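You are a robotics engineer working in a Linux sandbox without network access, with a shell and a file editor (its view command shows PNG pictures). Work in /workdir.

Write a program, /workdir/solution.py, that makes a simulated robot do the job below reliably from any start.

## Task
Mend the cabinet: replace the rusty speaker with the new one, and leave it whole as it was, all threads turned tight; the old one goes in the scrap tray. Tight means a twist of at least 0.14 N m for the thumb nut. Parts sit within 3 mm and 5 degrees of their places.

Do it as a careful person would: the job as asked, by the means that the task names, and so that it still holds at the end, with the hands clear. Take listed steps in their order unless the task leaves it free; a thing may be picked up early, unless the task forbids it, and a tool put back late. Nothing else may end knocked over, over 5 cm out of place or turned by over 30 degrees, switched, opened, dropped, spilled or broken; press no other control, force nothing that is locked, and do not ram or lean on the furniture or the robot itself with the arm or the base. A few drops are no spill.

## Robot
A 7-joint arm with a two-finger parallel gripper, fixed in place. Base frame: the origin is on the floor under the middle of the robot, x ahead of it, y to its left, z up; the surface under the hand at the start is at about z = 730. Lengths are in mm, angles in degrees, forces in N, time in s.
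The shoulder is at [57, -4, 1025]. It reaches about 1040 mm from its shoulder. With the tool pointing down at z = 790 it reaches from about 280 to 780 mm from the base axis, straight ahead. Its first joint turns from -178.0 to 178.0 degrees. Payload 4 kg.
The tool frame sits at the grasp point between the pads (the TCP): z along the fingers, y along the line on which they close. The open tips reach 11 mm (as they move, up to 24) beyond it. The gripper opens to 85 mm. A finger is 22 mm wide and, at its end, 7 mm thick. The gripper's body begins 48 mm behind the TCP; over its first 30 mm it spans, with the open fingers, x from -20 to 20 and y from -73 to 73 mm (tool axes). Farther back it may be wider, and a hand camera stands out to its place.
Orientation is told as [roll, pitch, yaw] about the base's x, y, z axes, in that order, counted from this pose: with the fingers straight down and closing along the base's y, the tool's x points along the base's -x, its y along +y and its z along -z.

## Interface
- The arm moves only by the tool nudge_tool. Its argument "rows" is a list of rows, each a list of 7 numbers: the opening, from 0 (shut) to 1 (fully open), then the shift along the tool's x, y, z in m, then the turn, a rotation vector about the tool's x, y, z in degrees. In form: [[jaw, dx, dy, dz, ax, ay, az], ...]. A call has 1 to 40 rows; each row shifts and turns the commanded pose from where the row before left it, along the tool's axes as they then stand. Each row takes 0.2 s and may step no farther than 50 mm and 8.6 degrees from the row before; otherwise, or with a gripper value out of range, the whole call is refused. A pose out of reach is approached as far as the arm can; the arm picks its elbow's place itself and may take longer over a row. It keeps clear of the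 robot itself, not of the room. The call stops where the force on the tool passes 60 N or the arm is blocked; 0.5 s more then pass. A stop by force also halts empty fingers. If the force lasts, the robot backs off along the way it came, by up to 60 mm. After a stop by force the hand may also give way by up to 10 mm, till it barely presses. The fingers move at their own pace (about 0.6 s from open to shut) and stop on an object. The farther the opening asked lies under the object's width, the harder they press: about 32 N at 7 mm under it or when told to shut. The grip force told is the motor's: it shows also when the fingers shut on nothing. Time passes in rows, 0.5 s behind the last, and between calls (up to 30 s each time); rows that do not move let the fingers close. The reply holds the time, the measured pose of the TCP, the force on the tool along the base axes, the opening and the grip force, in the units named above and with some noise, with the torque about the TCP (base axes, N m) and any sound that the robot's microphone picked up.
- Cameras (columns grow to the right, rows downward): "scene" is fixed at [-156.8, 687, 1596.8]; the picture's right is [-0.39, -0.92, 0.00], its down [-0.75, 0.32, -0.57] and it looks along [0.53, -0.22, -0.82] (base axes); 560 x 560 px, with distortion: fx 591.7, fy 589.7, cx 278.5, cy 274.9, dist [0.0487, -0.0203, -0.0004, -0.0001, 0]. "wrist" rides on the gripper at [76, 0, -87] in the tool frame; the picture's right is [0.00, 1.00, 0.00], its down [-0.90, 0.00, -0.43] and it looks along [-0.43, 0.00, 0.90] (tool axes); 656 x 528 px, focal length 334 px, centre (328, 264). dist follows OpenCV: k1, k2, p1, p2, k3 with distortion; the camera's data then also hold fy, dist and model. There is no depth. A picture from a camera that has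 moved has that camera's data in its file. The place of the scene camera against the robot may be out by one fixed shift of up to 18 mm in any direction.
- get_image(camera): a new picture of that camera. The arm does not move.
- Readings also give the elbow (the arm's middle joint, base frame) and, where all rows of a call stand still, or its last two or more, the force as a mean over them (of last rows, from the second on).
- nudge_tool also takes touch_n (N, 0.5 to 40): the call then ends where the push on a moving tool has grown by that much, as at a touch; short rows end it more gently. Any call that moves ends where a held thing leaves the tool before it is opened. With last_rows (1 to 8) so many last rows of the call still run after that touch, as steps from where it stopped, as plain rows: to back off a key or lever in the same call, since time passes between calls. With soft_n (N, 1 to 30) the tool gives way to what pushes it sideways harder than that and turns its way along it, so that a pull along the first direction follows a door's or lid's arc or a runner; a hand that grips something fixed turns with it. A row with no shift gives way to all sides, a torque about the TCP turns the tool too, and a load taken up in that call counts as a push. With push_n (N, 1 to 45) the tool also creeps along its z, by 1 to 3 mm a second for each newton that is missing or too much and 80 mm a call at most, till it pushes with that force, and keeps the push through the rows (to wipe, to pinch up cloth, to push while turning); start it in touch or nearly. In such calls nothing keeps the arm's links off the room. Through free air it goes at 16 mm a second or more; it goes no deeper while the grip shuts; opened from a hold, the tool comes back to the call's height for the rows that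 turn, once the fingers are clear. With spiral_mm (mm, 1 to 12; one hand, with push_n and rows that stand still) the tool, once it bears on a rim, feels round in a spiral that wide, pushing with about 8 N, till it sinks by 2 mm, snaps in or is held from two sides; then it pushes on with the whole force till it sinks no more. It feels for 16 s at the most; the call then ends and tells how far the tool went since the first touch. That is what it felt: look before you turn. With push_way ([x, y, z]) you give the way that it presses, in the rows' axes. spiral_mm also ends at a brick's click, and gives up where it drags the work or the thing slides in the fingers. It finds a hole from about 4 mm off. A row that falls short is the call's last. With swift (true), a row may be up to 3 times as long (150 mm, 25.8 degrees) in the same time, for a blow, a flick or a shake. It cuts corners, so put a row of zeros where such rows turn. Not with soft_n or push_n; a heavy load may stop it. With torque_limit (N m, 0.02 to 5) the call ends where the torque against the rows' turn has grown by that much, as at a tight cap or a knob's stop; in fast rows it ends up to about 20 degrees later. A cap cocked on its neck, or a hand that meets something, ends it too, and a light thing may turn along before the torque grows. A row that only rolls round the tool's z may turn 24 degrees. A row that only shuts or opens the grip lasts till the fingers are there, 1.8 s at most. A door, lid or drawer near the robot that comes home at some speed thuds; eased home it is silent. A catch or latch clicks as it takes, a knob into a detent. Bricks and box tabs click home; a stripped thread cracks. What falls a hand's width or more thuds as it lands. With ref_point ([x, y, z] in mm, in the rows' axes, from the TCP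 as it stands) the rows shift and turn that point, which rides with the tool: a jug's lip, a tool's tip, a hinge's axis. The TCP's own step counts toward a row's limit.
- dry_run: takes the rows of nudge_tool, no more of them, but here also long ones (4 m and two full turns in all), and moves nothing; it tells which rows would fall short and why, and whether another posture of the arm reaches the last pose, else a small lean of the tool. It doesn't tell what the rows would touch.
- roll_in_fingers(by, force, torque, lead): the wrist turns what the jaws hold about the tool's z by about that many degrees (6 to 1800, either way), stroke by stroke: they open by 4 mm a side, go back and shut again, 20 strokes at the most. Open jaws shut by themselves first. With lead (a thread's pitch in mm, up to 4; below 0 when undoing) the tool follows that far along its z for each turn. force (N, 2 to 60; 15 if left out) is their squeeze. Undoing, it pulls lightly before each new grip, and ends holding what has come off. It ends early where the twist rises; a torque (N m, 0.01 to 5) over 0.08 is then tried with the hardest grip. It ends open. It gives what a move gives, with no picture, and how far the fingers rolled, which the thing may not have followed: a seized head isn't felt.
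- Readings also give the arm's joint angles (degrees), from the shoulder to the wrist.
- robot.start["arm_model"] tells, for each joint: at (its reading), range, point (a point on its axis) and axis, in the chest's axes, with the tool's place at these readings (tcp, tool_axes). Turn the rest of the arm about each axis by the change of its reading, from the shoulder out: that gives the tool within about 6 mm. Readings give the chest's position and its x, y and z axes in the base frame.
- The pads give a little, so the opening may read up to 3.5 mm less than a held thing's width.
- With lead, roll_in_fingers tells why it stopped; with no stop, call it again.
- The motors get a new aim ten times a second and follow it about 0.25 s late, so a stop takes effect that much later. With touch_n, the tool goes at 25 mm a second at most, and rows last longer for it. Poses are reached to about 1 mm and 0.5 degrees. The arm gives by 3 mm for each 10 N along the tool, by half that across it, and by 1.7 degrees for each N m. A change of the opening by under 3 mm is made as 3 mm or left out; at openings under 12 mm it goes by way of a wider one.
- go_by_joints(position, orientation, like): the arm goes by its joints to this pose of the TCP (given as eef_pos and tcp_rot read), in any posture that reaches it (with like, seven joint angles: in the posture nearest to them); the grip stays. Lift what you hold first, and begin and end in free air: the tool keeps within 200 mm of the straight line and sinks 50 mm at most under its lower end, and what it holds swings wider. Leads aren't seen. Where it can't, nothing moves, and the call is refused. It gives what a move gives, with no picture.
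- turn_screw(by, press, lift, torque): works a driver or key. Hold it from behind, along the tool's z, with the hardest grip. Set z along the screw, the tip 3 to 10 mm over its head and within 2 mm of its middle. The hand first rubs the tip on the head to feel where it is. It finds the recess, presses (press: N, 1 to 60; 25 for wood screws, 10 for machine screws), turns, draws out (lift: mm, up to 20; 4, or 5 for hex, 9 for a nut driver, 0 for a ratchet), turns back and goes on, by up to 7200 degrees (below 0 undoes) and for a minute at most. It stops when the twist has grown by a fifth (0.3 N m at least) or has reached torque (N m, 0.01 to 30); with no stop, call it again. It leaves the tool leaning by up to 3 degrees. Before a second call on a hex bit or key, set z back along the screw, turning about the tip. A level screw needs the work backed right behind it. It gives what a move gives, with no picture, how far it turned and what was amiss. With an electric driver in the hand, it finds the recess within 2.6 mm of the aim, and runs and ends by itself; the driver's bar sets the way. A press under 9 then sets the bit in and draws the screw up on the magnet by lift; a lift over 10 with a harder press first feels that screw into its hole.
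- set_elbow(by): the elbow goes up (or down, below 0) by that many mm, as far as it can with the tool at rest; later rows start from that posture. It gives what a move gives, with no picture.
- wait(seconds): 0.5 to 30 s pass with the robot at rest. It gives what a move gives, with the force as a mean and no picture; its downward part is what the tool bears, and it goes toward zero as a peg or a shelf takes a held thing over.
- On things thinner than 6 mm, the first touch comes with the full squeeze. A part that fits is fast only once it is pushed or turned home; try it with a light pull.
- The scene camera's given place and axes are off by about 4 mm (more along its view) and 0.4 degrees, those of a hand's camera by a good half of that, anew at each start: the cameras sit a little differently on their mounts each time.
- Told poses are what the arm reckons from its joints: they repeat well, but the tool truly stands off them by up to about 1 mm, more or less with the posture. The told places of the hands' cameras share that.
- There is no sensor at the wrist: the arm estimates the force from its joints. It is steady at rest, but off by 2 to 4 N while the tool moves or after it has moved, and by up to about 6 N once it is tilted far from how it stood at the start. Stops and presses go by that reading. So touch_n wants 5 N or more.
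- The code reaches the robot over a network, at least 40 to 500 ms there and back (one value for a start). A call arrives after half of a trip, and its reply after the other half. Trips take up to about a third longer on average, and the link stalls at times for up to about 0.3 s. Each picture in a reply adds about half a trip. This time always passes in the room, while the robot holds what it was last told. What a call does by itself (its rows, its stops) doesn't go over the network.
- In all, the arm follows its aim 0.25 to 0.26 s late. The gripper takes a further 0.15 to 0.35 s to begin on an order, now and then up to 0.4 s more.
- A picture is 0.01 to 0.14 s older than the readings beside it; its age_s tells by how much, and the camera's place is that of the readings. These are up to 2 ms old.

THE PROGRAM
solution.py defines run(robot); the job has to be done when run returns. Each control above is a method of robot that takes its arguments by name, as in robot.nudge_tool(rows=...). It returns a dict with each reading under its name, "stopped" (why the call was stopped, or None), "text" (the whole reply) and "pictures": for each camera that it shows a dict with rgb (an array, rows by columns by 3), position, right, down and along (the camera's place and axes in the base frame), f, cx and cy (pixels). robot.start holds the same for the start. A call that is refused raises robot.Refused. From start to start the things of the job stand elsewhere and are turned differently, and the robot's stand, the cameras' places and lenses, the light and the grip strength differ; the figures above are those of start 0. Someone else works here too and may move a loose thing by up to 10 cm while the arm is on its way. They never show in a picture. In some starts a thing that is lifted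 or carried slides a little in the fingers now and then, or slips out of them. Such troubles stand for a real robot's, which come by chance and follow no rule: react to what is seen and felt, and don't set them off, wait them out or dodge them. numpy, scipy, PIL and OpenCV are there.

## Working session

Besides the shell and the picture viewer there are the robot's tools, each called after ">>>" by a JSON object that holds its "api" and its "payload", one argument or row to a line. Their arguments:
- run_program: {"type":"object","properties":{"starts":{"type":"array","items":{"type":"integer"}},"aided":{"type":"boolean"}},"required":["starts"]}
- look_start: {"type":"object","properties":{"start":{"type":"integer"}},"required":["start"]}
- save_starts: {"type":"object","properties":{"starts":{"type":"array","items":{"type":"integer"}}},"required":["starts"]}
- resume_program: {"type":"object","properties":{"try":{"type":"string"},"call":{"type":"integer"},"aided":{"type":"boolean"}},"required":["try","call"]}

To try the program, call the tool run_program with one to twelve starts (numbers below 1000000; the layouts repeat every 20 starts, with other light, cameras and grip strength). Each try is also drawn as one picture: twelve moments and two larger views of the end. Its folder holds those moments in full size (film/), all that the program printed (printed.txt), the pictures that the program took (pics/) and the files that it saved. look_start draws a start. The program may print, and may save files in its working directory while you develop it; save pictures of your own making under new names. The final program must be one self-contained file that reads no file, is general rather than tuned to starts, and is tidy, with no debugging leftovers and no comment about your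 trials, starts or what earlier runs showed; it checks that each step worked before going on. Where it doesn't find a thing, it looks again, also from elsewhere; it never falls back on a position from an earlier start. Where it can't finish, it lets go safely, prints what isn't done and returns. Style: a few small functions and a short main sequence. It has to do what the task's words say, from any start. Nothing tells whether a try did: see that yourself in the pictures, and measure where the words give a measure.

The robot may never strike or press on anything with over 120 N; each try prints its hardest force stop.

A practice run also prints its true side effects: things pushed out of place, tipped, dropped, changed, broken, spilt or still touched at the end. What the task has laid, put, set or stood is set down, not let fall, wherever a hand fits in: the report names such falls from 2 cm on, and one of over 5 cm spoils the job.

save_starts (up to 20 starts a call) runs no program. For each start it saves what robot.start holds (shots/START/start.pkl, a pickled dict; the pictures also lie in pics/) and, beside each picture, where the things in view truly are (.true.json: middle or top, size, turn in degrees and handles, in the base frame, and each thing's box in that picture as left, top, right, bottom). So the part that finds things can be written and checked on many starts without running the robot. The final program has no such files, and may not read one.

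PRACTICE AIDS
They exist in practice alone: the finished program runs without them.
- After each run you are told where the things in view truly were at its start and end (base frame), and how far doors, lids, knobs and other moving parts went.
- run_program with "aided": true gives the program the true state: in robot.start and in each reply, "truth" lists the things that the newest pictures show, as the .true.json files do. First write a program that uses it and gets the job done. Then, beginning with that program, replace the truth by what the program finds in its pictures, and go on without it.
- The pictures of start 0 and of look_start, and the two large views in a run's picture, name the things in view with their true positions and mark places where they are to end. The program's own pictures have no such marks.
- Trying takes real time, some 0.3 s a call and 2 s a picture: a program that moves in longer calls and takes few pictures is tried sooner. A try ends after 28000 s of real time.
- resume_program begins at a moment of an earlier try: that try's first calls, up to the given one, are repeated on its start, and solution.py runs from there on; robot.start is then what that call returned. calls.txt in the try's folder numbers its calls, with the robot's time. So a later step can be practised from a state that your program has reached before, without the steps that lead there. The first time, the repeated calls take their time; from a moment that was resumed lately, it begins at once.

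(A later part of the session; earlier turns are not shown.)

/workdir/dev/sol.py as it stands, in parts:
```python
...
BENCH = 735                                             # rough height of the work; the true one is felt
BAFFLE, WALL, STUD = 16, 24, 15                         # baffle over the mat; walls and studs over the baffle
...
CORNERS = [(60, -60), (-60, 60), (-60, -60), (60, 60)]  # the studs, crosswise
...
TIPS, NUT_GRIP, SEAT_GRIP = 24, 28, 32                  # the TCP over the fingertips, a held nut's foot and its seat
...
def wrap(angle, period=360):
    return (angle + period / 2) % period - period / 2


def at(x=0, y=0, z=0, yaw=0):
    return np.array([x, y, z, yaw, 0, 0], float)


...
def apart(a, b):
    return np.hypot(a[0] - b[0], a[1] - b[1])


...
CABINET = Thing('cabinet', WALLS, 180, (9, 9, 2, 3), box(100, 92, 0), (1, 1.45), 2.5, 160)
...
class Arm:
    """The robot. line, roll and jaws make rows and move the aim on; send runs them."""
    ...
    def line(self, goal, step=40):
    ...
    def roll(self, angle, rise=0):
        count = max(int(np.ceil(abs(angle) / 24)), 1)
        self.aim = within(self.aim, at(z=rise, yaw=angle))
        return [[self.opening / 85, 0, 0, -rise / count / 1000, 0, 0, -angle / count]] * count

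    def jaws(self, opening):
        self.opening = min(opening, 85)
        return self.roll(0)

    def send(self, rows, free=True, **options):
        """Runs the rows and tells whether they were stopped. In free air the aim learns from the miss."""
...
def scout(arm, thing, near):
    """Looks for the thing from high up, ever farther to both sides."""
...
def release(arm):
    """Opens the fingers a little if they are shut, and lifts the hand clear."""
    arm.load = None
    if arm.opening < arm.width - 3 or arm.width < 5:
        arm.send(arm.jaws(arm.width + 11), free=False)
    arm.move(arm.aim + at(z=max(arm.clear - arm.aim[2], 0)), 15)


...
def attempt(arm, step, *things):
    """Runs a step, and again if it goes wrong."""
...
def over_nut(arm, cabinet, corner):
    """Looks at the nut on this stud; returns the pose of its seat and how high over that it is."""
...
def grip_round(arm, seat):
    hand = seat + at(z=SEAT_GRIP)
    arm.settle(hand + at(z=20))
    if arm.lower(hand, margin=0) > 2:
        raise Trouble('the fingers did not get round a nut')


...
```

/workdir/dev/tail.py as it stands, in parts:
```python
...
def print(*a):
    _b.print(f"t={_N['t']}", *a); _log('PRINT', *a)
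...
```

>>> {"api": "run_program", "payload": {
  "starts": [300,301,302,303,304,305,306,307,308,309,310,311],
  "aided": false
}}

```text
start 300: the program ran to its end; ended at 1341 s after 609 calls; force stops 0; side effects: none; picture: runs/030_start300/film.png
truly, at the start (base frame, mm): new speaker middle [122.0, 547.0, 768.0], turned 49.0 degrees; thumb nut middle [293.0, 448.0, 768.0], turned -45.0 degrees; thumb nut middle [378.0, 533.0, 768.0], turned -45.0 degrees; thumb nut middle [378.0, 363.0, 768.0], turned -45.0 degrees; thumb nut middle [462.0, 448.0, 768.0], turned -45.0 degrees; rusty speaker middle [378.0, 448.0, 784.0], turned -45.0 degrees; scrap tray top [556.0, 263.0, 743.0], turned 135.0 degrees
truly, at the end (base frame, mm): new speaker middle [378.0, 450.0, 784.0], turned -45.0 degrees; thumb nut middle [293.0, 450.0, 768.0], turned -16.0 degrees; thumb nut middle [378.0, 535.0, 768.0], turned 0.0 degrees; thumb nut middle [378.0, 365.0, 768.0], turned -9.0 degrees; thumb nut middle [463.0, 450.0, 768.0], turned -4.0 degrees; rusty speaker middle [557.0, 265.0, 772.0], turned -45.0 degrees; scrap tray top [556.0, 264.0, 743.0], turned 135.0 degrees; speaker cabinet front middle [378.0, 450.0, 759.0], turned -45.0 degrees; grey job board middle [350.0, 421.0, 734.0], turned -45.0 degrees; scrap tray middle [556.0, 264.0, 751.0], turned -45.0 degrees; leaflet middle [637.0, 688.0, 863.0], turned -60.0 degrees
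The new speaker is in, its nuts are tight, and the rusty one is in the tray.

start 301: the program ran to its end; ended at 1391 s after 673 calls; force stops 0; side effects: none; picture: runs/030_start301/film.png
truly, at the start (base frame, mm): new speaker middle [166.0, 487.0, 768.0], turned 144.0 degrees; thumb nut middle [328.0, 413.0, 768.0], turned -45.0 degrees; thumb nut middle [413.0, 498.0, 768.0], turned -45.0 degrees; thumb nut middle [413.0, 328.0, 768.0], turned -45.0 degrees; thumb nut middle [498.0, 413.0, 768.0], turned -45.0 degrees; rusty speaker middle [413.0, 413.0, 784.0], turned -45.0 degrees; scrap tray top [591.0, 228.0, 743.0], turned 135.0 degrees; grey job board middle [385.0, 385.0, 734.0], turned -45.0 degrees; speaker cabinet front middle [413.0, 413.0, 759.0], turned -45.0 degrees
truly, at the end (base frame, mm): new speaker middle [411.0, 411.0, 784.0], turned -45.0 degrees; thumb nut middle [327.0, 411.0, 768.0], turned -3.0 degrees; thumb nut middle [411.0, 496.0, 768.0], turned 2.0 degrees; thumb nut middle [412.0, 327.0, 768.0], turned 15.0 degrees; thumb nut middle [496.0, 412.0, 768.0], turned 17.0 degrees; rusty speaker middle [590.0, 227.0, 772.0], turned -45.0 degrees; scrap tray top [590.0, 227.0, 743.0], turned 135.0 degrees; speaker cabinet front middle [411.0, 412.0, 759.0], turned -45.0 degrees; grey job board middle [384.0, 384.0, 734.0], turned -45.0 degrees; leaflet middle [556.0, 663.0, 863.0], turned -50.0 degrees; scrap tray middle [590.0, 227.0, 751.0], turned -45.0 degrees
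truly, parts that move: mailer front wall turns from 90 (shut) to 0 (open) degrees: 0 at the start, 0 to 0 on the way, 0 at the end; mailer right front ear turns from 90 (shut) to 0 (open) degrees: -0 at the start, -0 to -0 on the way, -0 at the end; mailer left front ear turns from 90 (shut) to 0 (open) degrees: -0 at the start, -0 to -0 on the way, -0 at the end
Trying again: the rusty speaker has slipped out of the fingers.
Trying again: the rusty speaker does not keep still.
The new speaker is in, its nuts are tight, and the rusty one is in the tray.

start 302: the program ran to its end; ended at 1371 s after 610 calls; force stops 0; side effects: none; picture: runs/030_start302/film.png
truly, at the start (base frame, mm): new speaker middle [245.0, 598.0, 768.0], turned 178.0 degrees; thumb nut middle [363.0, 378.0, 768.0], turned -45.0 degrees; thumb nut middle [448.0, 462.0, 768.0], turned -45.0 degrees; thumb nut middle [448.0, 293.0, 768.0], turned -45.0 degrees; thumb nut middle [533.0, 378.0, 768.0], turned -45.0 degrees; rusty speaker middle [448.0, 378.0, 784.0], turned -45.0 degrees; scrap tray top [626.0, 192.0, 743.0], turned 135.0 degrees; scrap tray middle [626.0, 192.0, 751.0], turned -45.0 degrees
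truly, at the end (base frame, mm): new speaker middle [449.0, 376.0, 784.0], turned -45.0 degrees; thumb nut middle [364.0, 376.0, 768.0], turned -12.0 degrees; thumb nut middle [449.0, 461.0, 768.0], turned 0.0 degrees; thumb nut middle [449.0, 292.0, 768.0], turned 18.0 degrees; thumb nut middle [534.0, 377.0, 768.0], turned 19.0 degrees; rusty speaker middle [627.0, 192.0, 772.0], turned -45.0 degrees; scrap tray top [627.0, 192.0, 743.0], turned 135.0 degrees; speaker cabinet front middle [449.0, 376.0, 759.0], turned -45.0 degrees; grey job board middle [421.0, 349.0, 734.0], turned -45.0 degrees; scrap tray middle [627.0, 192.0, 751.0], turned -45.0 degrees; leaflet middle [686.0, 597.0, 863.0], turned -50.0 degrees
The new speaker is in, its nuts are tight, and the rusty one is in the tray.

start 303: the program ran to its end; ended at 1425 s after 623 calls; force stops 0; side effects: none; picture: runs/030_start303/film.png
truly, at the start (base frame, mm): new speaker middle [197.0, 619.0, 768.0], turned -125.0 degrees; thumb nut middle [363.0, 519.0, 768.0], turned -45.0 degrees; thumb nut middle [448.0, 604.0, 768.0], turned -45.0 degrees; thumb nut middle [448.0, 434.0, 768.0], turned -45.0 degrees; thumb nut middle [533.0, 519.0, 768.0], turned -45.0 degrees; rusty speaker middle [448.0, 519.0, 784.0], turned -45.0 degrees; scrap tray top [626.0, 334.0, 743.0], turned 135.0 degrees; grey job board middle [420.0, 491.0, 734.0], turned -45.0 degrees; speaker cabinet front middle [448.0, 519.0, 759.0], turned -45.0 degrees; scrap tray middle [626.0, 334.0, 751.0], turned -45.0 degrees
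truly, at the end (base frame, mm): new speaker middle [448.0, 520.0, 784.0], turned -45.0 degrees; thumb nut middle [363.0, 521.0, 768.0], turned -8.0 degrees; thumb nut middle [448.0, 606.0, 768.0], turned 2.0 degrees; thumb nut middle [449.0, 436.0, 768.0], turned -4.0 degrees; thumb nut middle [533.0, 521.0, 768.0], turned 16.0 degrees; rusty speaker middle [625.0, 336.0, 772.0], turned -45.0 degrees; scrap tray top [627.0, 335.0, 743.0], turned 135.0 degrees; speaker cabinet front middle [448.0, 521.0, 759.0], turned -45.0 degrees; leaflet middle [681.0, 670.0, 863.0], turned -40.0 degrees; grey job board middle [420.0, 492.0, 734.0], turned -45.0 degrees; scrap tray middle [627.0, 335.0, 751.0], turned -45.0 degrees
The new speaker is in, its nuts are tight, and the rusty one is in the tray.

start 304: the program ran to its end; ended at 1416 s after 581 calls; force stops 0; side effects: none; picture: runs/030_start304/film.png
truly, at the start (base frame, mm): new speaker middle [292.0, 631.0, 768.0], turned -28.0 degrees; thumb nut middle [434.0, 378.0, 768.0], turned -45.0 degrees; thumb nut middle [519.0, 462.0, 768.0], turned -45.0 degrees; thumb nut middle [519.0, 293.0, 768.0], turned -45.0 degrees; thumb nut middle [604.0, 378.0, 768.0], turned -45.0 degrees; rusty speaker middle [519.0, 378.0, 784.0], turned -45.0 degrees; scrap tray top [697.0, 192.0, 743.0], turned 135.0 degrees; scrap tray middle [697.0, 192.0, 751.0], turned -45.0 degrees; speaker cabinet front middle [519.0, 378.0, 759.0], turned -45.0 degrees; grey job board middle [491.0, 349.0, 734.0], turned -45.0 degrees
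truly, at the end (base frame, mm): new speaker middle [518.0, 376.0, 784.0], turned -45.0 degrees; thumb nut middle [434.0, 376.0, 768.0], turned 17.0 degrees; thumb nut middle [519.0, 461.0, 768.0], turned 16.0 degrees; thumb nut middle [519.0, 292.0, 768.0], turned 32.0 degrees; thumb nut middle [604.0, 377.0, 768.0], turned 25.0 degrees; rusty speaker middle [698.0, 191.0, 772.0], turned -45.0 degrees; scrap tray top [697.0, 192.0, 743.0], turned 135.0 degrees; speaker cabinet front middle [519.0, 376.0, 759.0], turned -45.0 degrees; grey job board middle [491.0, 349.0, 734.0], turned -45.0 degrees; leaflet middle [685.0, 599.0, 863.0], turned -36.0 degrees; scrap tray middle [697.0, 192.0, 751.0], turned -45.0 degrees
The new speaker is in, its nuts are tight, and the rusty one is in the tray.

start 305: the program ran to its end; ended at 1660 s after 694 calls; force stops 0; side effects: none; picture: runs/030_start305/film.png
truly, at the start (base frame, mm): new speaker middle [350.0, 657.0, 768.0], turned 133.0 degrees; thumb nut middle [399.0, 484.0, 768.0], turned -45.0 degrees; thumb nut middle [484.0, 569.0, 768.0], turned -45.0 degrees; thumb nut middle [484.0, 399.0, 768.0], turned -45.0 degrees; thumb nut middle [569.0, 484.0, 768.0], turned -45.0 degrees; rusty speaker middle [484.0, 484.0, 784.0], turned -45.0 degrees; scrap tray top [662.0, 298.0, 743.0], turned 135.0 degrees
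truly, at the end (base frame, mm): new speaker middle [484.0, 481.0, 784.0], turned -45.0 degrees; thumb nut middle [400.0, 481.0, 768.0], turned 0.0 degrees; thumb nut middle [485.0, 566.0, 768.0], turned 11.0 degrees; thumb nut middle [485.0, 397.0, 768.0], turned 19.0 degrees; thumb nut middle [570.0, 481.0, 768.0], turned 19.0 degrees; rusty speaker middle [664.0, 297.0, 772.0], turned -45.0 degrees; scrap tray top [663.0, 297.0, 743.0], turned 135.0 degrees; speaker cabinet front middle [485.0, 481.0, 759.0], turned -45.0 degrees; grey job board middle [456.0, 454.0, 734.0], turned -45.0 degrees; scrap tray middle [663.0, 297.0, 751.0], turned -45.0 degrees; leaflet middle [817.0, 625.0, 863.0], turned -31.0 degrees
Trying again: the thumb nut has shifted in the fingers.
The new speaker is in, its nuts are tight, and the rusty one is in the tray.

start 306: the program ran to its end; ended at 1336 s after 602 calls; force stops 0; side effects: none; picture: runs/030_start306/film.png
truly, at the start (base frame, mm): new speaker middle [271.0, 504.0, 768.0], turned 174.0 degrees; thumb nut middle [434.0, 378.0, 768.0], turned -45.0 degrees; thumb nut middle [519.0, 462.0, 768.0], turned -45.0 degrees; thumb nut middle [519.0, 293.0, 768.0], turned -45.0 degrees; thumb nut middle [604.0, 378.0, 768.0], turned -45.0 degrees; rusty speaker middle [519.0, 378.0, 784.0], turned -45.0 degrees; scrap tray top [697.0, 192.0, 743.0], turned 135.0 degrees; grey job board middle [491.0, 349.0, 734.0], turned -45.0 degrees
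truly, at the end (base frame, mm): new speaker middle [518.0, 375.0, 784.0], turned -45.0 degrees; thumb nut middle [434.0, 375.0, 768.0], turned 15.0 degrees; thumb nut middle [519.0, 460.0, 768.0], turned 16.0 degrees; thumb nut middle [519.0, 291.0, 768.0], turned 38.0 degrees; thumb nut middle [604.0, 376.0, 768.0], turned 23.0 degrees; rusty speaker middle [698.0, 191.0, 772.0], turned -45.0 degrees; scrap tray top [697.0, 191.0, 743.0], turned 135.0 degrees; speaker cabinet front middle [519.0, 376.0, 759.0], turned -45.0 degrees; leaflet middle [741.0, 513.0, 863.0], turned -45.0 degrees; grey job board middle [491.0, 348.0, 734.0], turned -45.0 degrees; scrap tray middle [697.0, 191.0, 751.0], turned -45.0 degrees
The new speaker is in, its nuts are tight, and the rusty one is in the tray.

start 307: the program ran to its end; ended at 1337 s after 592 calls; force stops 0; side effects: none; picture: runs/030_start307/film.png
truly, at the start (base frame, mm): new speaker middle [164.0, 533.0, 768.0], turned -143.0 degrees; thumb nut middle [328.0, 413.0, 768.0], turned -45.0 degrees; thumb nut middle [413.0, 498.0, 768.0], turned -45.0 degrees; thumb nut middle [413.0, 328.0, 768.0], turned -45.0 degrees; thumb nut middle [498.0, 413.0, 768.0], turned -45.0 degrees; rusty speaker middle [413.0, 413.0, 784.0], turned -45.0 degrees; scrap tray top [591.0, 228.0, 743.0], turned 135.0 degrees; scrap tray middle [591.0, 228.0, 751.0], turned -45.0 degrees; grey job board middle [385.0, 385.0, 734.0], turned -45.0 degrees; speaker cabinet front middle [413.0, 413.0, 759.0], turned -45.0 degrees
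truly, at the end (base frame, mm): new speaker middle [412.0, 410.0, 784.0], turned -45.0 degrees; thumb nut middle [328.0, 410.0, 768.0], turned 4.0 degrees; thumb nut middle [412.0, 495.0, 768.0], turned 4.0 degrees; thumb nut middle [413.0, 325.0, 768.0], turned 19.0 degrees; thumb nut middle [498.0, 411.0, 768.0], turned 25.0 degrees; rusty speaker middle [591.0, 226.0, 772.0], turned -45.0 degrees; scrap tray top [591.0, 226.0, 743.0], turned 135.0 degrees; speaker cabinet front middle [413.0, 410.0, 759.0], turned -45.0 degrees; grey job board middle [385.0, 383.0, 734.0], turned -45.0 degrees; scrap tray middle [591.0, 226.0, 751.0], turned -45.0 degrees; leaflet middle [593.0, 669.0, 863.0], turned -41.0 degrees
Trying again: the thumb nut has shifted in the fingers.
The new speaker is in, its nuts are tight, and the rusty one is in the tray.

start 308: the program ran to its end; ended at 1529 s after 612 calls; force stops 0; side effects: none; picture: runs/030_start308/film.png
truly, at the start (base frame, mm): new speaker middle [228.0, 552.0, 768.0], turned 28.0 degrees; thumb nut middle [399.0, 413.0, 768.0], turned -45.0 degrees; thumb nut middle [484.0, 498.0, 768.0], turned -45.0 degrees; thumb nut middle [484.0, 328.0, 768.0], turned -45.0 degrees; thumb nut middle [569.0, 413.0, 768.0], turned -45.0 degrees; rusty speaker middle [484.0, 413.0, 784.0], turned -45.0 degrees; scrap tray top [662.0, 228.0, 743.0], turned 135.0 degrees
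truly, at the end (base frame, mm): new speaker middle [483.0, 411.0, 784.0], turned -45.0 degrees; thumb nut middle [399.0, 412.0, 768.0], turned 4.0 degrees; thumb nut middle [483.0, 496.0, 768.0], turned 8.0 degrees; thumb nut middle [484.0, 327.0, 768.0], turned 22.0 degrees; thumb nut middle [568.0, 412.0, 768.0], turned 23.0 degrees; rusty speaker middle [662.0, 226.0, 772.0], turned -45.0 degrees; scrap tray top [662.0, 227.0, 743.0], turned 135.0 degrees; speaker cabinet front middle [483.0, 412.0, 759.0], turned -45.0 degrees; grey job board middle [455.0, 384.0, 734.0], turned -45.0 degrees; leaflet middle [652.0, 656.0, 863.0], turned -56.0 degrees; scrap tray middle [662.0, 227.0, 751.0], turned -45.0 degrees
The new speaker is in, its nuts are tight, and the rusty one is in the tray.

start 309: the program ran to its end; ended at 1343 s after 625 calls; force stops 0; side effects: none; picture: runs/030_start309/film.png
truly, at the start (base frame, mm): new speaker middle [264.0, 512.0, 768.0], turned 46.0 degrees; thumb nut middle [363.0, 378.0, 768.0], turned -45.0 degrees; thumb nut middle [448.0, 462.0, 768.0], turned -45.0 degrees; thumb nut middle [448.0, 293.0, 768.0], turned -45.0 degrees; thumb nut middle [533.0, 378.0, 768.0], turned -45.0 degrees; rusty speaker middle [448.0, 378.0, 784.0], turned -45.0 degrees; scrap tray top [626.0, 192.0, 743.0], turned 135.0 degrees; grey job board middle [420.0, 349.0, 734.0], turned -45.0 degrees; speaker cabinet front middle [448.0, 378.0, 759.0], turned -45.0 degrees
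truly, at the end (base frame, mm): new speaker middle [448.0, 377.0, 784.0], turned -45.0 degrees; thumb nut middle [364.0, 378.0, 768.0], turned -3.0 degrees; thumb nut middle [449.0, 463.0, 768.0], turned -4.0 degrees; thumb nut middle [449.0, 293.0, 768.0], turned 12.0 degrees; thumb nut middle [534.0, 378.0, 768.0], turned 16.0 degrees; rusty speaker middle [628.0, 193.0, 772.0], turned -45.0 degrees; scrap tray top [627.0, 193.0, 743.0], turned 135.0 degrees; speaker cabinet front middle [449.0, 378.0, 759.0], turned -45.0 degrees; grey job board middle [421.0, 350.0, 734.0], turned -45.0 degrees; scrap tray middle [627.0, 193.0, 751.0], turned -45.0 degrees; leaflet middle [688.0, 606.0, 863.0], turned -43.0 degrees
The new speaker is in, its nuts are tight, and the rusty one is in the tray.

start 310: the program ran to its end; ended at 1396 s after 697 calls; force stops 0; side effects: none; picture: runs/030_start310/film.png
truly, at the start (base frame, mm): new speaker middle [345.0, 519.0, 768.0], turned 40.0 degrees; thumb nut middle [434.0, 378.0, 768.0], turned -45.0 degrees; thumb nut middle [519.0, 462.0, 768.0], turned -45.0 degrees; thumb nut middle [519.0, 293.0, 768.0], turned -45.0 degrees; thumb nut middle [604.0, 378.0, 768.0], turned -45.0 degrees; rusty speaker middle [519.0, 378.0, 784.0], turned -45.0 degrees; scrap tray top [697.0, 192.0, 743.0], turned 135.0 degrees; grey job board middle [491.0, 349.0, 734.0], turned -45.0 degrees; scrap tray middle [697.0, 192.0, 751.0], turned -45.0 degrees; speaker cabinet front middle [519.0, 378.0, 759.0], turned -45.0 degrees
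truly, at the end (base frame, mm): new speaker middle [519.0, 379.0, 784.0], turned -45.0 degrees; thumb nut middle [436.0, 379.0, 768.0], turned 10.0 degrees; thumb nut middle [521.0, 464.0, 768.0], turned 15.0 degrees; thumb nut middle [520.0, 294.0, 768.0], turned 31.0 degrees; thumb nut middle [605.0, 379.0, 768.0], turned 21.0 degrees; rusty speaker middle [699.0, 194.0, 772.0], turned -45.0 degrees; scrap tray top [699.0, 193.0, 743.0], turned 135.0 degrees; speaker cabinet front middle [520.0, 379.0, 759.0], turned -45.0 degrees; grey job board middle [492.0, 350.0, 734.0], turned -45.0 degrees; leaflet middle [767.0, 581.0, 863.0], turned -30.0 degrees; scrap tray middle [699.0, 193.0, 751.0], turned -45.0 degrees
The new speaker is in, its nuts are tight, and the rusty one is in the tray.

start 311: the program ran to its end; ended at 1339 s after 606 calls; force stops 0; side effects: none; picture: runs/030_start311/film.png
truly, at the start (base frame, mm): new speaker middle [225.0, 692.0, 768.0], turned 135.0 degrees; thumb nut middle [328.0, 484.0, 768.0], turned -45.0 degrees; thumb nut middle [413.0, 569.0, 768.0], turned -45.0 degrees; thumb nut middle [413.0, 399.0, 768.0], turned -45.0 degrees; thumb nut middle [498.0, 484.0, 768.0], turned -45.0 degrees; rusty speaker middle [413.0, 484.0, 784.0], turned -45.0 degrees; scrap tray top [591.0, 298.0, 743.0], turned 135.0 degrees; grey job board middle [385.0, 455.0, 734.0], turned -45.0 degrees; speaker cabinet front middle [413.0, 484.0, 759.0], turned -45.0 degrees; scrap tray middle [591.0, 298.0, 751.0], turned -45.0 degrees
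truly, at the end (base frame, mm): new speaker middle [412.0, 481.0, 784.0], turned -45.0 degrees; thumb nut middle [328.0, 482.0, 768.0], turned -3.0 degrees; thumb nut middle [413.0, 567.0, 768.0], turned -179.0 degrees; thumb nut middle [413.0, 397.0, 768.0], turned 7.0 degrees; thumb nut middle [497.0, 482.0, 768.0], turned 14.0 degrees; rusty speaker middle [592.0, 298.0, 772.0], turned -45.0 degrees; scrap tray top [591.0, 297.0, 743.0], turned 135.0 degrees; speaker cabinet front middle [413.0, 482.0, 759.0], turned -45.0 degrees; grey job board middle [385.0, 454.0, 734.0], turned -45.0 degrees; scrap tray middle [591.0, 297.0, 751.0], turned -45.0 degrees; leaflet middle [578.0, 766.0, 863.0], turned -63.0 degrees
Trying again: the thumb nut has slipped out of the fingers.
The new speaker is in, its nuts are tight, and the rusty one is in the tray.
```

View /workdir/runs/030_start311/film.png

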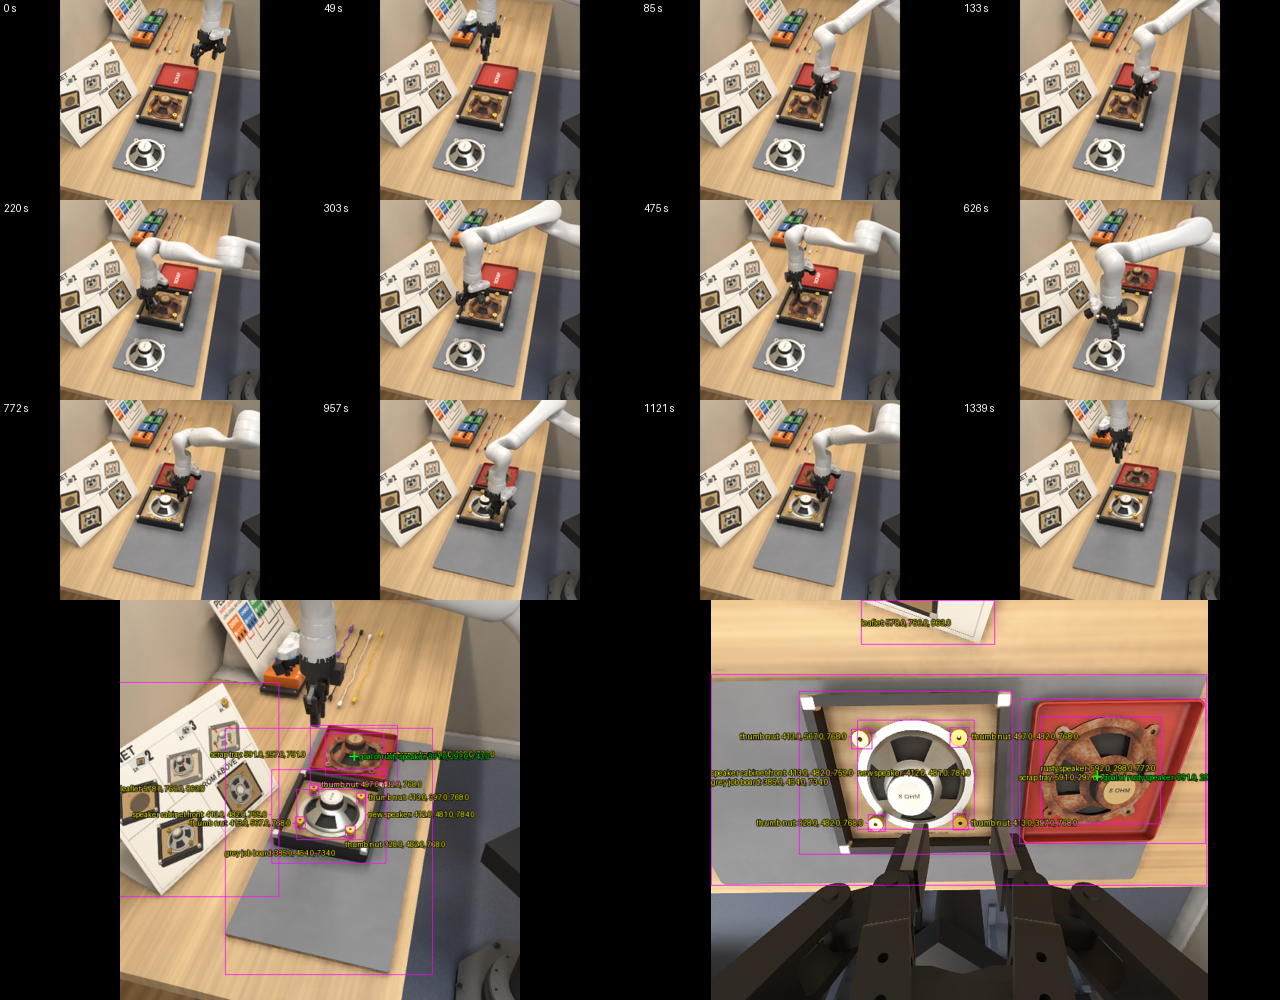

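View /workdir/runs/030_start301/film.png

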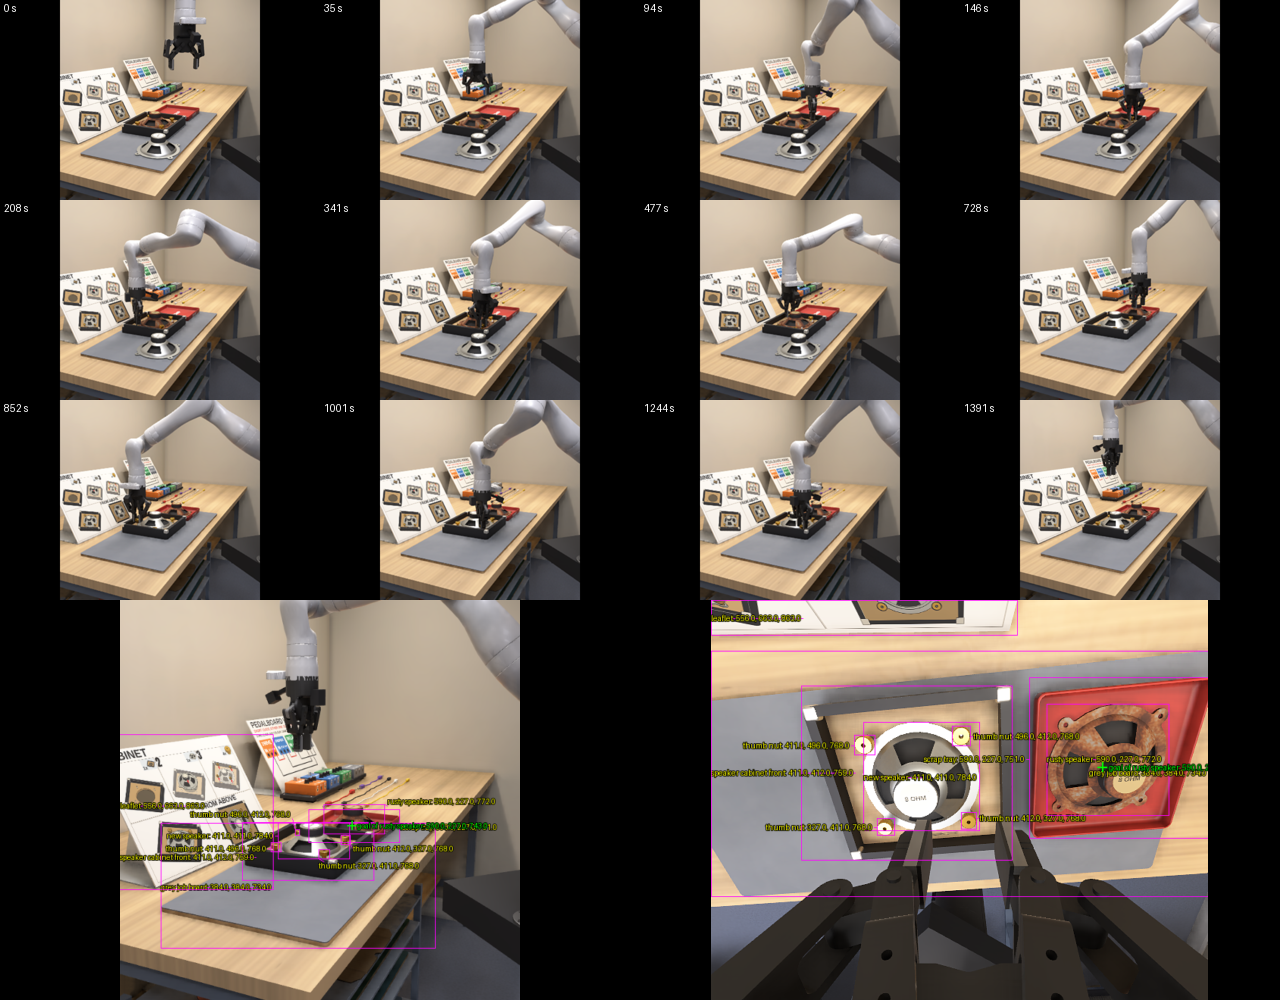

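```bash
cd /workdir; ls runs/030_start311; grep -n roll_in runs/030_start311/calls.txt | cut -c1-260; echo; grep -n -i "left the tool" runs/030_start311/calls.txt runs/030_start301/calls.txt | cut -c1-300; head -5 runs/030_start311/calls.txt | cut -c1-260
```

```text
calls.txt
film
film.png
pics
printed.txt
solution.py
488:488 1121.2 s roll_in_fingers
502:502 1163.6 s roll_in_fingers
517:517 1193.3 s roll_in_fingers
532:532 1226.4 s roll_in_fingers
549:549 1255.2 s roll_in_fingers
570:570 1283.5 s roll_in_fingers
585:585 1307.2 s roll_in_fingers
599:599 1332.5 s roll_in_fingers

1 7.4 s go_by_joints
2 8.3 s nudge_tool
3 8.3 s get_image
4 11.9 s nudge_tool
5 12.7 s nudge_tool
```

```bash
cd /workdir; cat dev/mk.sh; echo ----; cat dev/h6.py; echo ----; cat dev/h7.py; echo ----; cat dev/tail.py; echo ----; cat dev/h9.py; sed -n 484,506p runs/030_start311/calls.txt; tail -8 runs/030_start311/calls.txt
```

```text
#!/bin/bash
cat /workdir/dev/sol.py /workdir/dev/tail.py $@ > /workdir/solution.py; python3 -m pyflakes /workdir/dev/sol.py 2>/dev/null; python3 -c "import sys; sys.path.insert(0,'/workdir'); import solution"
----


def _yaw(arm):
    t = arm.robot.get_image(camera='wrist')['truth']
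    return min((q for q in t if q['name'] == 'thumb nut' and 'centre' in q), key=lambda q: apart(q['centre'], arm.pose))['yaw']


def run(robot):
    arm = Arm(robot)
    cabinet = scout(arm, CABINET, at(*arm.pose[:2], BENCH + BAFFLE)); attempt(arm, calibrate, cabinet)
    for corner in CORNERS:
        seat, raised = over_nut(arm, cabinet, corner); grip_round(arm, seat)
        out = [f'start {_yaw(arm):.0f}']
        for torque in (0.1, 0.14, 0.18, 0.22, 0.3, 0.36):
            arm.read(arm.robot.roll_in_fingers(by=120, lead=PITCH, force=15, torque=torque))
            out.append(f"{torque}:{_yaw(arm):.0f}{'' if 'torque asked' in (arm.stopped or '') else '(' + str(arm.stopped)[:40] + ')'}")
        print(*out)
        release(arm)
----


def _yaw(arm):
    t = arm.robot.get_image(camera='wrist')['truth']
    return min((q for q in t if q['name'] == 'thumb nut' and 'centre' in q), key=lambda q: apart(q['centre'], arm.pose))['yaw']


_S = {}
_tighten, _run = tighten, run
def tighten(arm, cabinet, corner):
    _S.update(arm=arm, cabinet=cabinet); return _tighten(arm, cabinet, corner)


def _roll(arm, torque, y):
    r = arm.robot.roll_in_fingers(by=240, lead=PITCH, force=15, torque=torque); arm.read(r)
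    rolled = [l.split(':')[1].strip() for l in r['text'].split('\n') if l.startswith('fingers rolled')]
    return f"{wrap(_yaw(arm) - y):+.0f}{'' if 'torque asked' in (arm.stopped or '') else '!'}" + (f'(r{rolled[0]})' if torque > 0.2 and rolled else '')


def run(robot):
    _run(robot)
    arm, cabinet = _S['arm'], _S['cabinet']
    for corner in CORNERS:
        seat, raised = over_nut(arm, cabinet, corner); grip_round(arm, seat)
        y = _yaw(arm)
        out = ['again', _roll(arm, 0.26, y)]
        for torque in (0.04, 0.14, 0.14):
            arm.send(arm.jaws(32) + arm.roll(facing(seat) - 60 - arm.aim[3]))
            arm.send(arm.line(at(*seat[:2], seat[2] + SEAT_GRIP, arm.aim[3])) + arm.jaws(0), free=False)
            g = arm.robot.nudge_tool(rows=np.array(arm.roll(0)).tolist())['grasp_force']
            arm.send(arm.roll(120), free=False)
            loose = wrap(_yaw(arm) - y)
            arm.send(arm.jaws(32))
            out.append(f'{torque}:' + _roll(arm, torque, y) + ('' if loose > 45 else f'[from {loose:.0f}]'))
        print(*out, f'g{g:.0f}')
        release(arm)
----


# ================================================================ development log
import time as _time, builtins as _b, sys as _sys, traceback as _tb
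_T0 = _time.time(); _N = dict(call=0, pic=0, t=0, truth=None)
np.set_printoptions(precision=2, suppress=True, linewidth=250)
def _log(*a):
    with open('dbg.txt', 'a') as f: _b.print(*a, file=f)
def print(*a):
    _b.print(f"t={_N['t']}", *a); _log('PRINT', *a)
def _where():
    f = _sys._getframe(2); out = []
    while f and f.f_code.co_name != 'run':
        if f.f_code.co_name not in ('send', 'attempt', '<listcomp>', 'move'): out.append(f.f_code.co_name)
        f = f.f_back
    return '/'.join(out[::-1])
class _Robot:
    def __init__(s, r): s.r = r; s.start = r.start; s.Refused = r.Refused
    def __getattr__(s, name):
        def call(**kw):
            r = getattr(s.r, name)(**kw); _N['call'] += 1
            if name == 'get_image':
                _N['pic'] += 1
                tr = [(t['name'][:5], t['centre'], t.get('yaw'), t.get('tilt')) for t in r.get('truth') or [] if 'centre' in t and t['name'][:5] in ('thumb','rusty','new s','speak')]
                _log(f"#{_N['call']} PIC{_N['pic']} {_where()}", tr)
            else:
                _N['t'] = r['time_s']
                extra = [l for l in r['text'].split('\n') if not l.startswith(('time_s','eef_pos','tcp_rot','contact_force','ft_torque','grip_width','grasp_force','joint angles','elbow','chest','joints allow','mean force'))]
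                _log(f"#{_N['call']} [{_time.time()-_T0:.0f}] t={r['time_s']} {_where()} n={len(kw.get('rows', []))} p={r['eef_pos']} r={r['tcp_rot']} F={r['contact_force']} Mz={r['ft_torque'][2]} w={r['grip_width']} g={r['grasp_force']} j={[round(j) for j in r['joint angles']]}", *extra)
            return r
        return call
_fit, _find, _run = fit, find, run
def fit(views, edges, guess, slack, *a):
    p, s = _fit(views, edges, guess, slack, *a)
    if _sys._getframe(1).f_code.co_name not in ('find', '<listcomp>'):
        _log('   fit', _sys._getframe(1).f_code.co_name, len(edges), p, 'd', p - guess, f'share {s:.2f}', views[0].mount if len(slack) > 6 else '')
    return p, s
def find(view, thing, *near):
    p = _find(view, thing, *near)
    _log('   find', thing.name, p, '' if p is None else f'share {_fit([view], thing.edges, p, thing.slack, (2,))[1]:.2f}')
    return p
def run(robot):
    try: _run(_Robot(robot))
    except Exception: _log(_tb.format_exc()); raise
    _log('END', _N['t'], _time.time() - _T0)
_attempt = attempt
def attempt(arm, step, *things):
    import pickle
    pickle.dump(dict(call=_N['call'], step=step.__name__, things=things, mount=arm.mount, clear=arm.clear, opening=arm.opening, aim=arm.aim), open(f"state_{_N['call']}_{step.__name__}.pkl", 'wb'))
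    _log('STEP', step.__name__, 'after call', _N['call'])
    return _attempt(arm, step, *things)
_fit_body, _glint, _best_grasp = fit_body, glint, best_grasp
def fit_body(views, near):
    t = _time.time(); r = _fit_body(views, near); _log('   body', *r, f'{_time.time() - t:.1f}s'); return r
def glint(*a):
    r = _glint(*a); _log('   glint', r); return r
def best_grasp(cabinet, nut, up, others):
    r = _best_grasp(cabinet, nut, up, others); _log('   grasp', nut, up, r, 'room', finger_room(cabinet, r, others)); return r
_find_fallen = find_fallen
def find_fallen(*a):
    t = _time.time(); _N['quiet'] = True; r = _find_fallen(*a); _log('   fallen', a[2], r, f'{_time.time() - t:.1f}s'); return r
----


def _run(robot):
    arm = Arm(robot); arm.mount = np.array([0.389, -0.794, 2.438, -0.113, 0.094, 0.009]); arm.clear = 849.20; arm.opening = 34
    cabinet, corner, spot = np.array([484.56, 482.84, 755.2, -45.01, 0.0, 0.0]), (60, 60), np.array([660.52, 299.87, 743.2, -45.02, 0.0, 0.0])
    loose = {k: np.array(v) for k, v in {(60, -60): [522.37, 390.13, 755.2, -45.04, 0.0, 0.0], (-60, 60): [447.82, 574.88, 755.2, -45.02, 0.0, 0.0], (-60, -60): [392.06, 519.64, 755.2, -45.01, 0.0, 0.0]}.items()}
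    loose[corner] = parking(cabinet, corner)
    attempt(arm, parked_nut, cabinet, corner, loose, spot)
    print('parked')
    let_go(arm)
484 1099.5 s get_image
485 1100.3 s nudge_tool
486 1101.9 s nudge_tool
487 1102.6 s nudge_tool
488 1121.2 s roll_in_fingers
489 1122.5 s nudge_tool
490 1123.3 s nudge_tool
491 1127.8 s nudge_tool
492 1128.6 s nudge_tool
493 1128.6 s get_image
494 1129.5 s nudge_tool
495 1130.3 s nudge_tool
496 1132.6 s nudge_tool
497 1133.5 s nudge_tool
498 1133.5 s get_image
499 1135.2 s nudge_tool
500 1136.9 s nudge_tool
501 1137.7 s nudge_tool
502 1163.6 s roll_in_fingers
503 1165.0 s nudge_tool
504 1165.7 s nudge_tool
505 1167.2 s nudge_tool
506 1168.1 s nudge_tool
599 1332.5 s roll_in_fingers
600 1333.9 s nudge_tool
601 1334.6 s nudge_tool
602 1335.8 s nudge_tool
603 1336.7 s nudge_tool
604 1336.7 s get_image
605 1337.8 s nudge_tool
606 1339.2 s nudge_tool
```

```bash
cd /workdir; cat dev/sol.py dev/h6.py > solution.py; python3 -c "import solution; print('ok')"
```

```text
ok
```

>>> {"api": "resume_program", "payload": {
  "try": "runs/030_start311",
  "call": 606,
  "aided": true
}}

```text
start 311: the program ran to its end; ended at 1711 s after 132 calls; force stops 0; side effects: none; picture: runs/031_start311/film.png
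truly, at the start (base frame, mm): new speaker middle [225.0, 692.0, 768.0], turned 135.0 degrees; thumb nut middle [328.0, 484.0, 768.0], turned -45.0 degrees; thumb nut middle [413.0, 569.0, 768.0], turned -45.0 degrees; thumb nut middle [413.0, 399.0, 768.0], turned -45.0 degrees; thumb nut middle [498.0, 484.0, 768.0], turned -45.0 degrees; rusty speaker middle [413.0, 484.0, 784.0], turned -45.0 degrees; scrap tray top [591.0, 298.0, 743.0], turned 135.0 degrees; grey job board middle [385.0, 455.0, 734.0], turned -45.0 degrees; speaker cabinet front middle [413.0, 484.0, 759.0], turned -45.0 degrees; scrap tray middle [591.0, 298.0, 751.0], turned -45.0 degrees
truly, at the end (base frame, mm): new speaker middle [412.0, 481.0, 784.0], turned -45.0 degrees; thumb nut middle [328.0, 482.0, 768.0], turned -10.0 degrees; thumb nut middle [413.0, 566.0, 768.0], turned 176.0 degrees; thumb nut middle [413.0, 397.0, 768.0], turned 4.0 degrees; thumb nut middle [497.0, 482.0, 768.0], turned 7.0 degrees; rusty speaker middle [592.0, 298.0, 772.0], turned -45.0 degrees; scrap tray top [591.0, 297.0, 743.0], turned 135.0 degrees; speaker cabinet front middle [413.0, 482.0, 759.0], turned -45.0 degrees; grey job board middle [385.0, 454.0, 734.0], turned -45.0 degrees; scrap tray middle [591.0, 297.0, 751.0], turned -45.0 degrees; leaflet middle [578.0, 766.0, 863.0], turned -63.0 degrees
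start 7 0.1:7 0.14:7 0.18:6 0.22:5 0.3:5 0.36:4(None)
start -179 0.1:-173 0.14:-172 0.18:-173 0.22:-175 0.3:180 0.36:176
start -3 0.1:-3 0.14:0 0.18:-3 0.22:-4 0.3:-9 0.36:-10
start 14 0.1:20 0.14:26 0.18:22 0.22:19 0.3:11 0.36:7
```

```bash
cd /workdir; cat > dev/h10.py <<'EOF'


def _yaw(arm):
    t = arm.robot.get_image(camera='wrist')['truth']
    return min((q for q in t if q['name'] == 'thumb nut' and 'centre' in q), key=lambda q: apart(q['centre'], arm.pose))['yaw']


def _still(arm, rows):
    r = arm.robot.nudge_tool(rows=np.array(rows + arm.roll(0) * 3).tolist())
    return r['ft_torque'][2], r['tcp_rot'][2], r['grasp_force']


def _probe(arm, cabinet, corner):
    seat, raised = over_nut(arm, cabinet, corner); grip_round(arm, seat)
    y = _yaw(arm)
    t0 = np.mean([_still(arm, [])[0] for _ in range(2)])
    arm.send(arm.jaws(0), free=False)
    t, r0, g = _still(arm, [])
    out = [f'y{y:.1f} g{g:.0f} shut {t - t0:+.2f}/{wrap(_yaw(arm) - y):+.1f} |']
    for k in range(12):
        t, r, g = _still(arm, arm.roll(-2))
        out.append(f'{t - t0:.2f}/{wrap(_yaw(arm) - y):+.0f}')
        if wrap(_yaw(arm) - y) < -7:
            break
    print(*out)
    release(arm)


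def run(robot):
    arm = Arm(robot)
    cabinet = scout(arm, CABINET, at(*arm.pose[:2], BENCH + BAFFLE)); attempt(arm, calibrate, cabinet)
    for corner in CORNERS:
        _probe(arm, cabinet, corner)
EOF
cat dev/sol.py dev/h10.py > solution.py; python3 -c "import solution; print('ok')"
```

```text
ok
```

>>> {"api": "resume_program", "payload": {
  "try": "runs/030_start311",
  "call": 606,
  "aided": true
}}

```text
start 311: the program ran to its end; ended at 1512 s after 239 calls; force stops 0; side effects: none; picture: runs/032_start311/film.png
truly, at the start (base frame, mm): new speaker middle [225.0, 692.0, 768.0], turned 135.0 degrees; thumb nut middle [328.0, 484.0, 768.0], turned -45.0 degrees; thumb nut middle [413.0, 569.0, 768.0], turned -45.0 degrees; thumb nut middle [413.0, 399.0, 768.0], turned -45.0 degrees; thumb nut middle [498.0, 484.0, 768.0], turned -45.0 degrees; rusty speaker middle [413.0, 484.0, 784.0], turned -45.0 degrees; scrap tray top [591.0, 298.0, 743.0], turned 135.0 degrees; grey job board middle [385.0, 455.0, 734.0], turned -45.0 degrees; speaker cabinet front middle [413.0, 484.0, 759.0], turned -45.0 degrees; scrap tray middle [591.0, 298.0, 751.0], turned -45.0 degrees
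truly, at the end (base frame, mm): new speaker middle [412.0, 481.0, 784.0], turned -45.0 degrees; thumb nut middle [328.0, 482.0, 768.0], turned -6.0 degrees; thumb nut middle [413.0, 567.0, 768.0], turned 176.0 degrees; thumb nut middle [413.0, 397.0, 768.0], turned 6.0 degrees; thumb nut middle [497.0, 482.0, 768.0], turned 10.0 degrees; rusty speaker middle [592.0, 298.0, 772.0], turned -45.0 degrees; scrap tray top [591.0, 297.0, 743.0], turned 135.0 degrees; speaker cabinet front middle [413.0, 482.0, 759.0], turned -45.0 degrees; grey job board middle [385.0, 454.0, 734.0], turned -45.0 degrees; scrap tray middle [591.0, 297.0, 751.0], turned -45.0 degrees; leaflet middle [578.0, 766.0, 863.0], turned -63.0 degrees
y7.0 g42 shut -0.01/+0.0 | 0.14/+0 0.10/+0 0.14/-1 0.29/-1 0.25/-1 0.20/-1 0.03/-1 -0.08/-1 -0.02/-1 -0.07/-1 -0.01/-1 0.03/-1
y-179.0 g43 shut -0.16/+0.0 | -0.07/+0 -0.02/+0 0.03/+0 0.01/+0 0.05/-1 0.20/-1 0.35/-2 0.32/-3 0.39/-4 0.12/-5 0.16/-5 0.08/-5
y-3.0 g43 shut +0.01/+0.0 | 0.19/-1 0.07/-1 0.07/-1 0.13/-1 0.07/-1 -0.11/-1 -0.01/-1 0.09/-1 0.00/-1 0.11/-2 0.05/-3 0.09/-3
y14.0 g43 shut +0.01/+0.0 | 0.22/+0 0.27/+0 0.18/+0 0.20/-1 0.13/-1 0.19/-1 0.23/-1 0.22/-1 0.30/-1 0.29/-2 0.38/-3 0.45/-4
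```

```bash
cd /workdir; cp dev/sol.py solution.py
```

```text
(no output)
```

```bash
cd /workdir; cat > dev/h11.py <<'EOF'


def _yaw(arm):
    t = arm.robot.get_image(camera='wrist')['truth']
    return min((q for q in t if q['name'] == 'thumb nut' and 'centre' in q), key=lambda q: apart(q['centre'], arm.pose))['yaw']


def _grip(arm, seat):
    arm.send(arm.jaws(32), free=False)
    arm.send(arm.line(at(*seat[:2], seat[2] + SEAT_GRIP, arm.aim[3])) + arm.jaws(0) + arm.roll(0) * 2, free=False)


def _slow(arm, limit, y):
    for _ in range(3):
        rows = sum((arm.roll(-1.5) for _ in range(40)), [])
        if arm.send(rows, free=False, torque_limit=limit):
            break
    stop = bool(arm.stopped)
    arm.send(arm.jaws(32), free=False)
    return f"{limit}:{wrap(_yaw(arm) - y):+.0f}{'' if stop else '!'}"


def _probe(arm, cabinet, corner):
    seat, raised = over_nut(arm, cabinet, corner); grip_round(arm, seat)
    y = _yaw(arm)
    out = [f'y{y:.0f}']
    for limit in (0.14, 0.07, 0.14, 0.2):
        _grip(arm, seat)
        arm.send(arm.roll(max(70 - wrap(_yaw(arm) - y), 0)), free=False)
        out.append(f'(from {wrap(_yaw(arm) - y):+.0f})')
        _grip(arm, seat)
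        out.append(_slow(arm, limit, y))
    print(*out)
    release(arm)


def run(robot):
    arm = Arm(robot)
    cabinet = scout(arm, CABINET, at(*arm.pose[:2], BENCH + BAFFLE)); attempt(arm, calibrate, cabinet)
    for corner in CORNERS:
        _probe(arm, cabinet, corner)
EOF
cat dev/sol.py dev/h11.py > solution.py; python3 -c "import solution; print('ok')"
```

```text
ok
```

>>> {"api": "resume_program", "payload": {
  "try": "runs/030_start311",
  "call": 606,
  "aided": true
}}

```text
start 311: the program ran to its end; ended at 1632 s after 235 calls; force stops 0; side effects: none; picture: runs/033_start311/film.png
truly, at the start (base frame, mm): new speaker middle [225.0, 692.0, 768.0], turned 135.0 degrees; thumb nut middle [328.0, 484.0, 768.0], turned -45.0 degrees; thumb nut middle [413.0, 569.0, 768.0], turned -45.0 degrees; thumb nut middle [413.0, 399.0, 768.0], turned -45.0 degrees; thumb nut middle [498.0, 484.0, 768.0], turned -45.0 degrees; rusty speaker middle [413.0, 484.0, 784.0], turned -45.0 degrees; scrap tray top [591.0, 298.0, 743.0], turned 135.0 degrees; grey job board middle [385.0, 455.0, 734.0], turned -45.0 degrees; speaker cabinet front middle [413.0, 484.0, 759.0], turned -45.0 degrees; scrap tray middle [591.0, 298.0, 751.0], turned -45.0 degrees
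truly, at the end (base frame, mm): new speaker middle [411.0, 481.0, 784.0], turned -45.0 degrees; thumb nut middle [327.0, 481.0, 768.0], turned 12.0 degrees; thumb nut middle [412.0, 566.0, 768.0], turned 175.0 degrees; thumb nut middle [412.0, 396.0, 769.0], turned 64.0 degrees; thumb nut middle [497.0, 481.0, 768.0], turned 27.0 degrees; rusty speaker middle [592.0, 298.0, 772.0], turned -45.0 degrees; scrap tray top [591.0, 297.0, 743.0], turned 135.0 degrees; speaker cabinet front middle [412.0, 481.0, 759.0], turned -45.0 degrees; grey job board middle [384.0, 454.0, 734.0], turned -45.0 degrees; scrap tray middle [591.0, 297.0, 751.0], turned -45.0 degrees; leaflet middle [578.0, 766.0, 863.0], turned -63.0 degrees
y7 (from +61) 0.14:+51 (from +70) 0.07:+32 (from +70) 0.14:+61 (from +70) 0.2:+57
y-179 (from +70) 0.14:+52 (from +70) 0.07:+68 (from +70) 0.14:+67 (from +69) 0.2:-6
y-3 (from +52) 0.14:+42 (from +70) 0.07:+68 (from +70) 0.14:+47 (from +70) 0.2:+15
y14 (from +55) 0.14:+31 (from +70) 0.07:+67 (from +70) 0.14:+57 (from +70) 0.2:+13
```

```bash
cd /workdir; cp dev/sol.py solution.py
```

```text
(no output)
```

```bash
cd /workdir; cmp dev/sol.py solution.py && cmp solution.py runs/030_start311/solution.py && echo "same as the file of run 030"; cp dev/sol.py dev/sol_v5.py
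```

```text
same as the file of run 030
```

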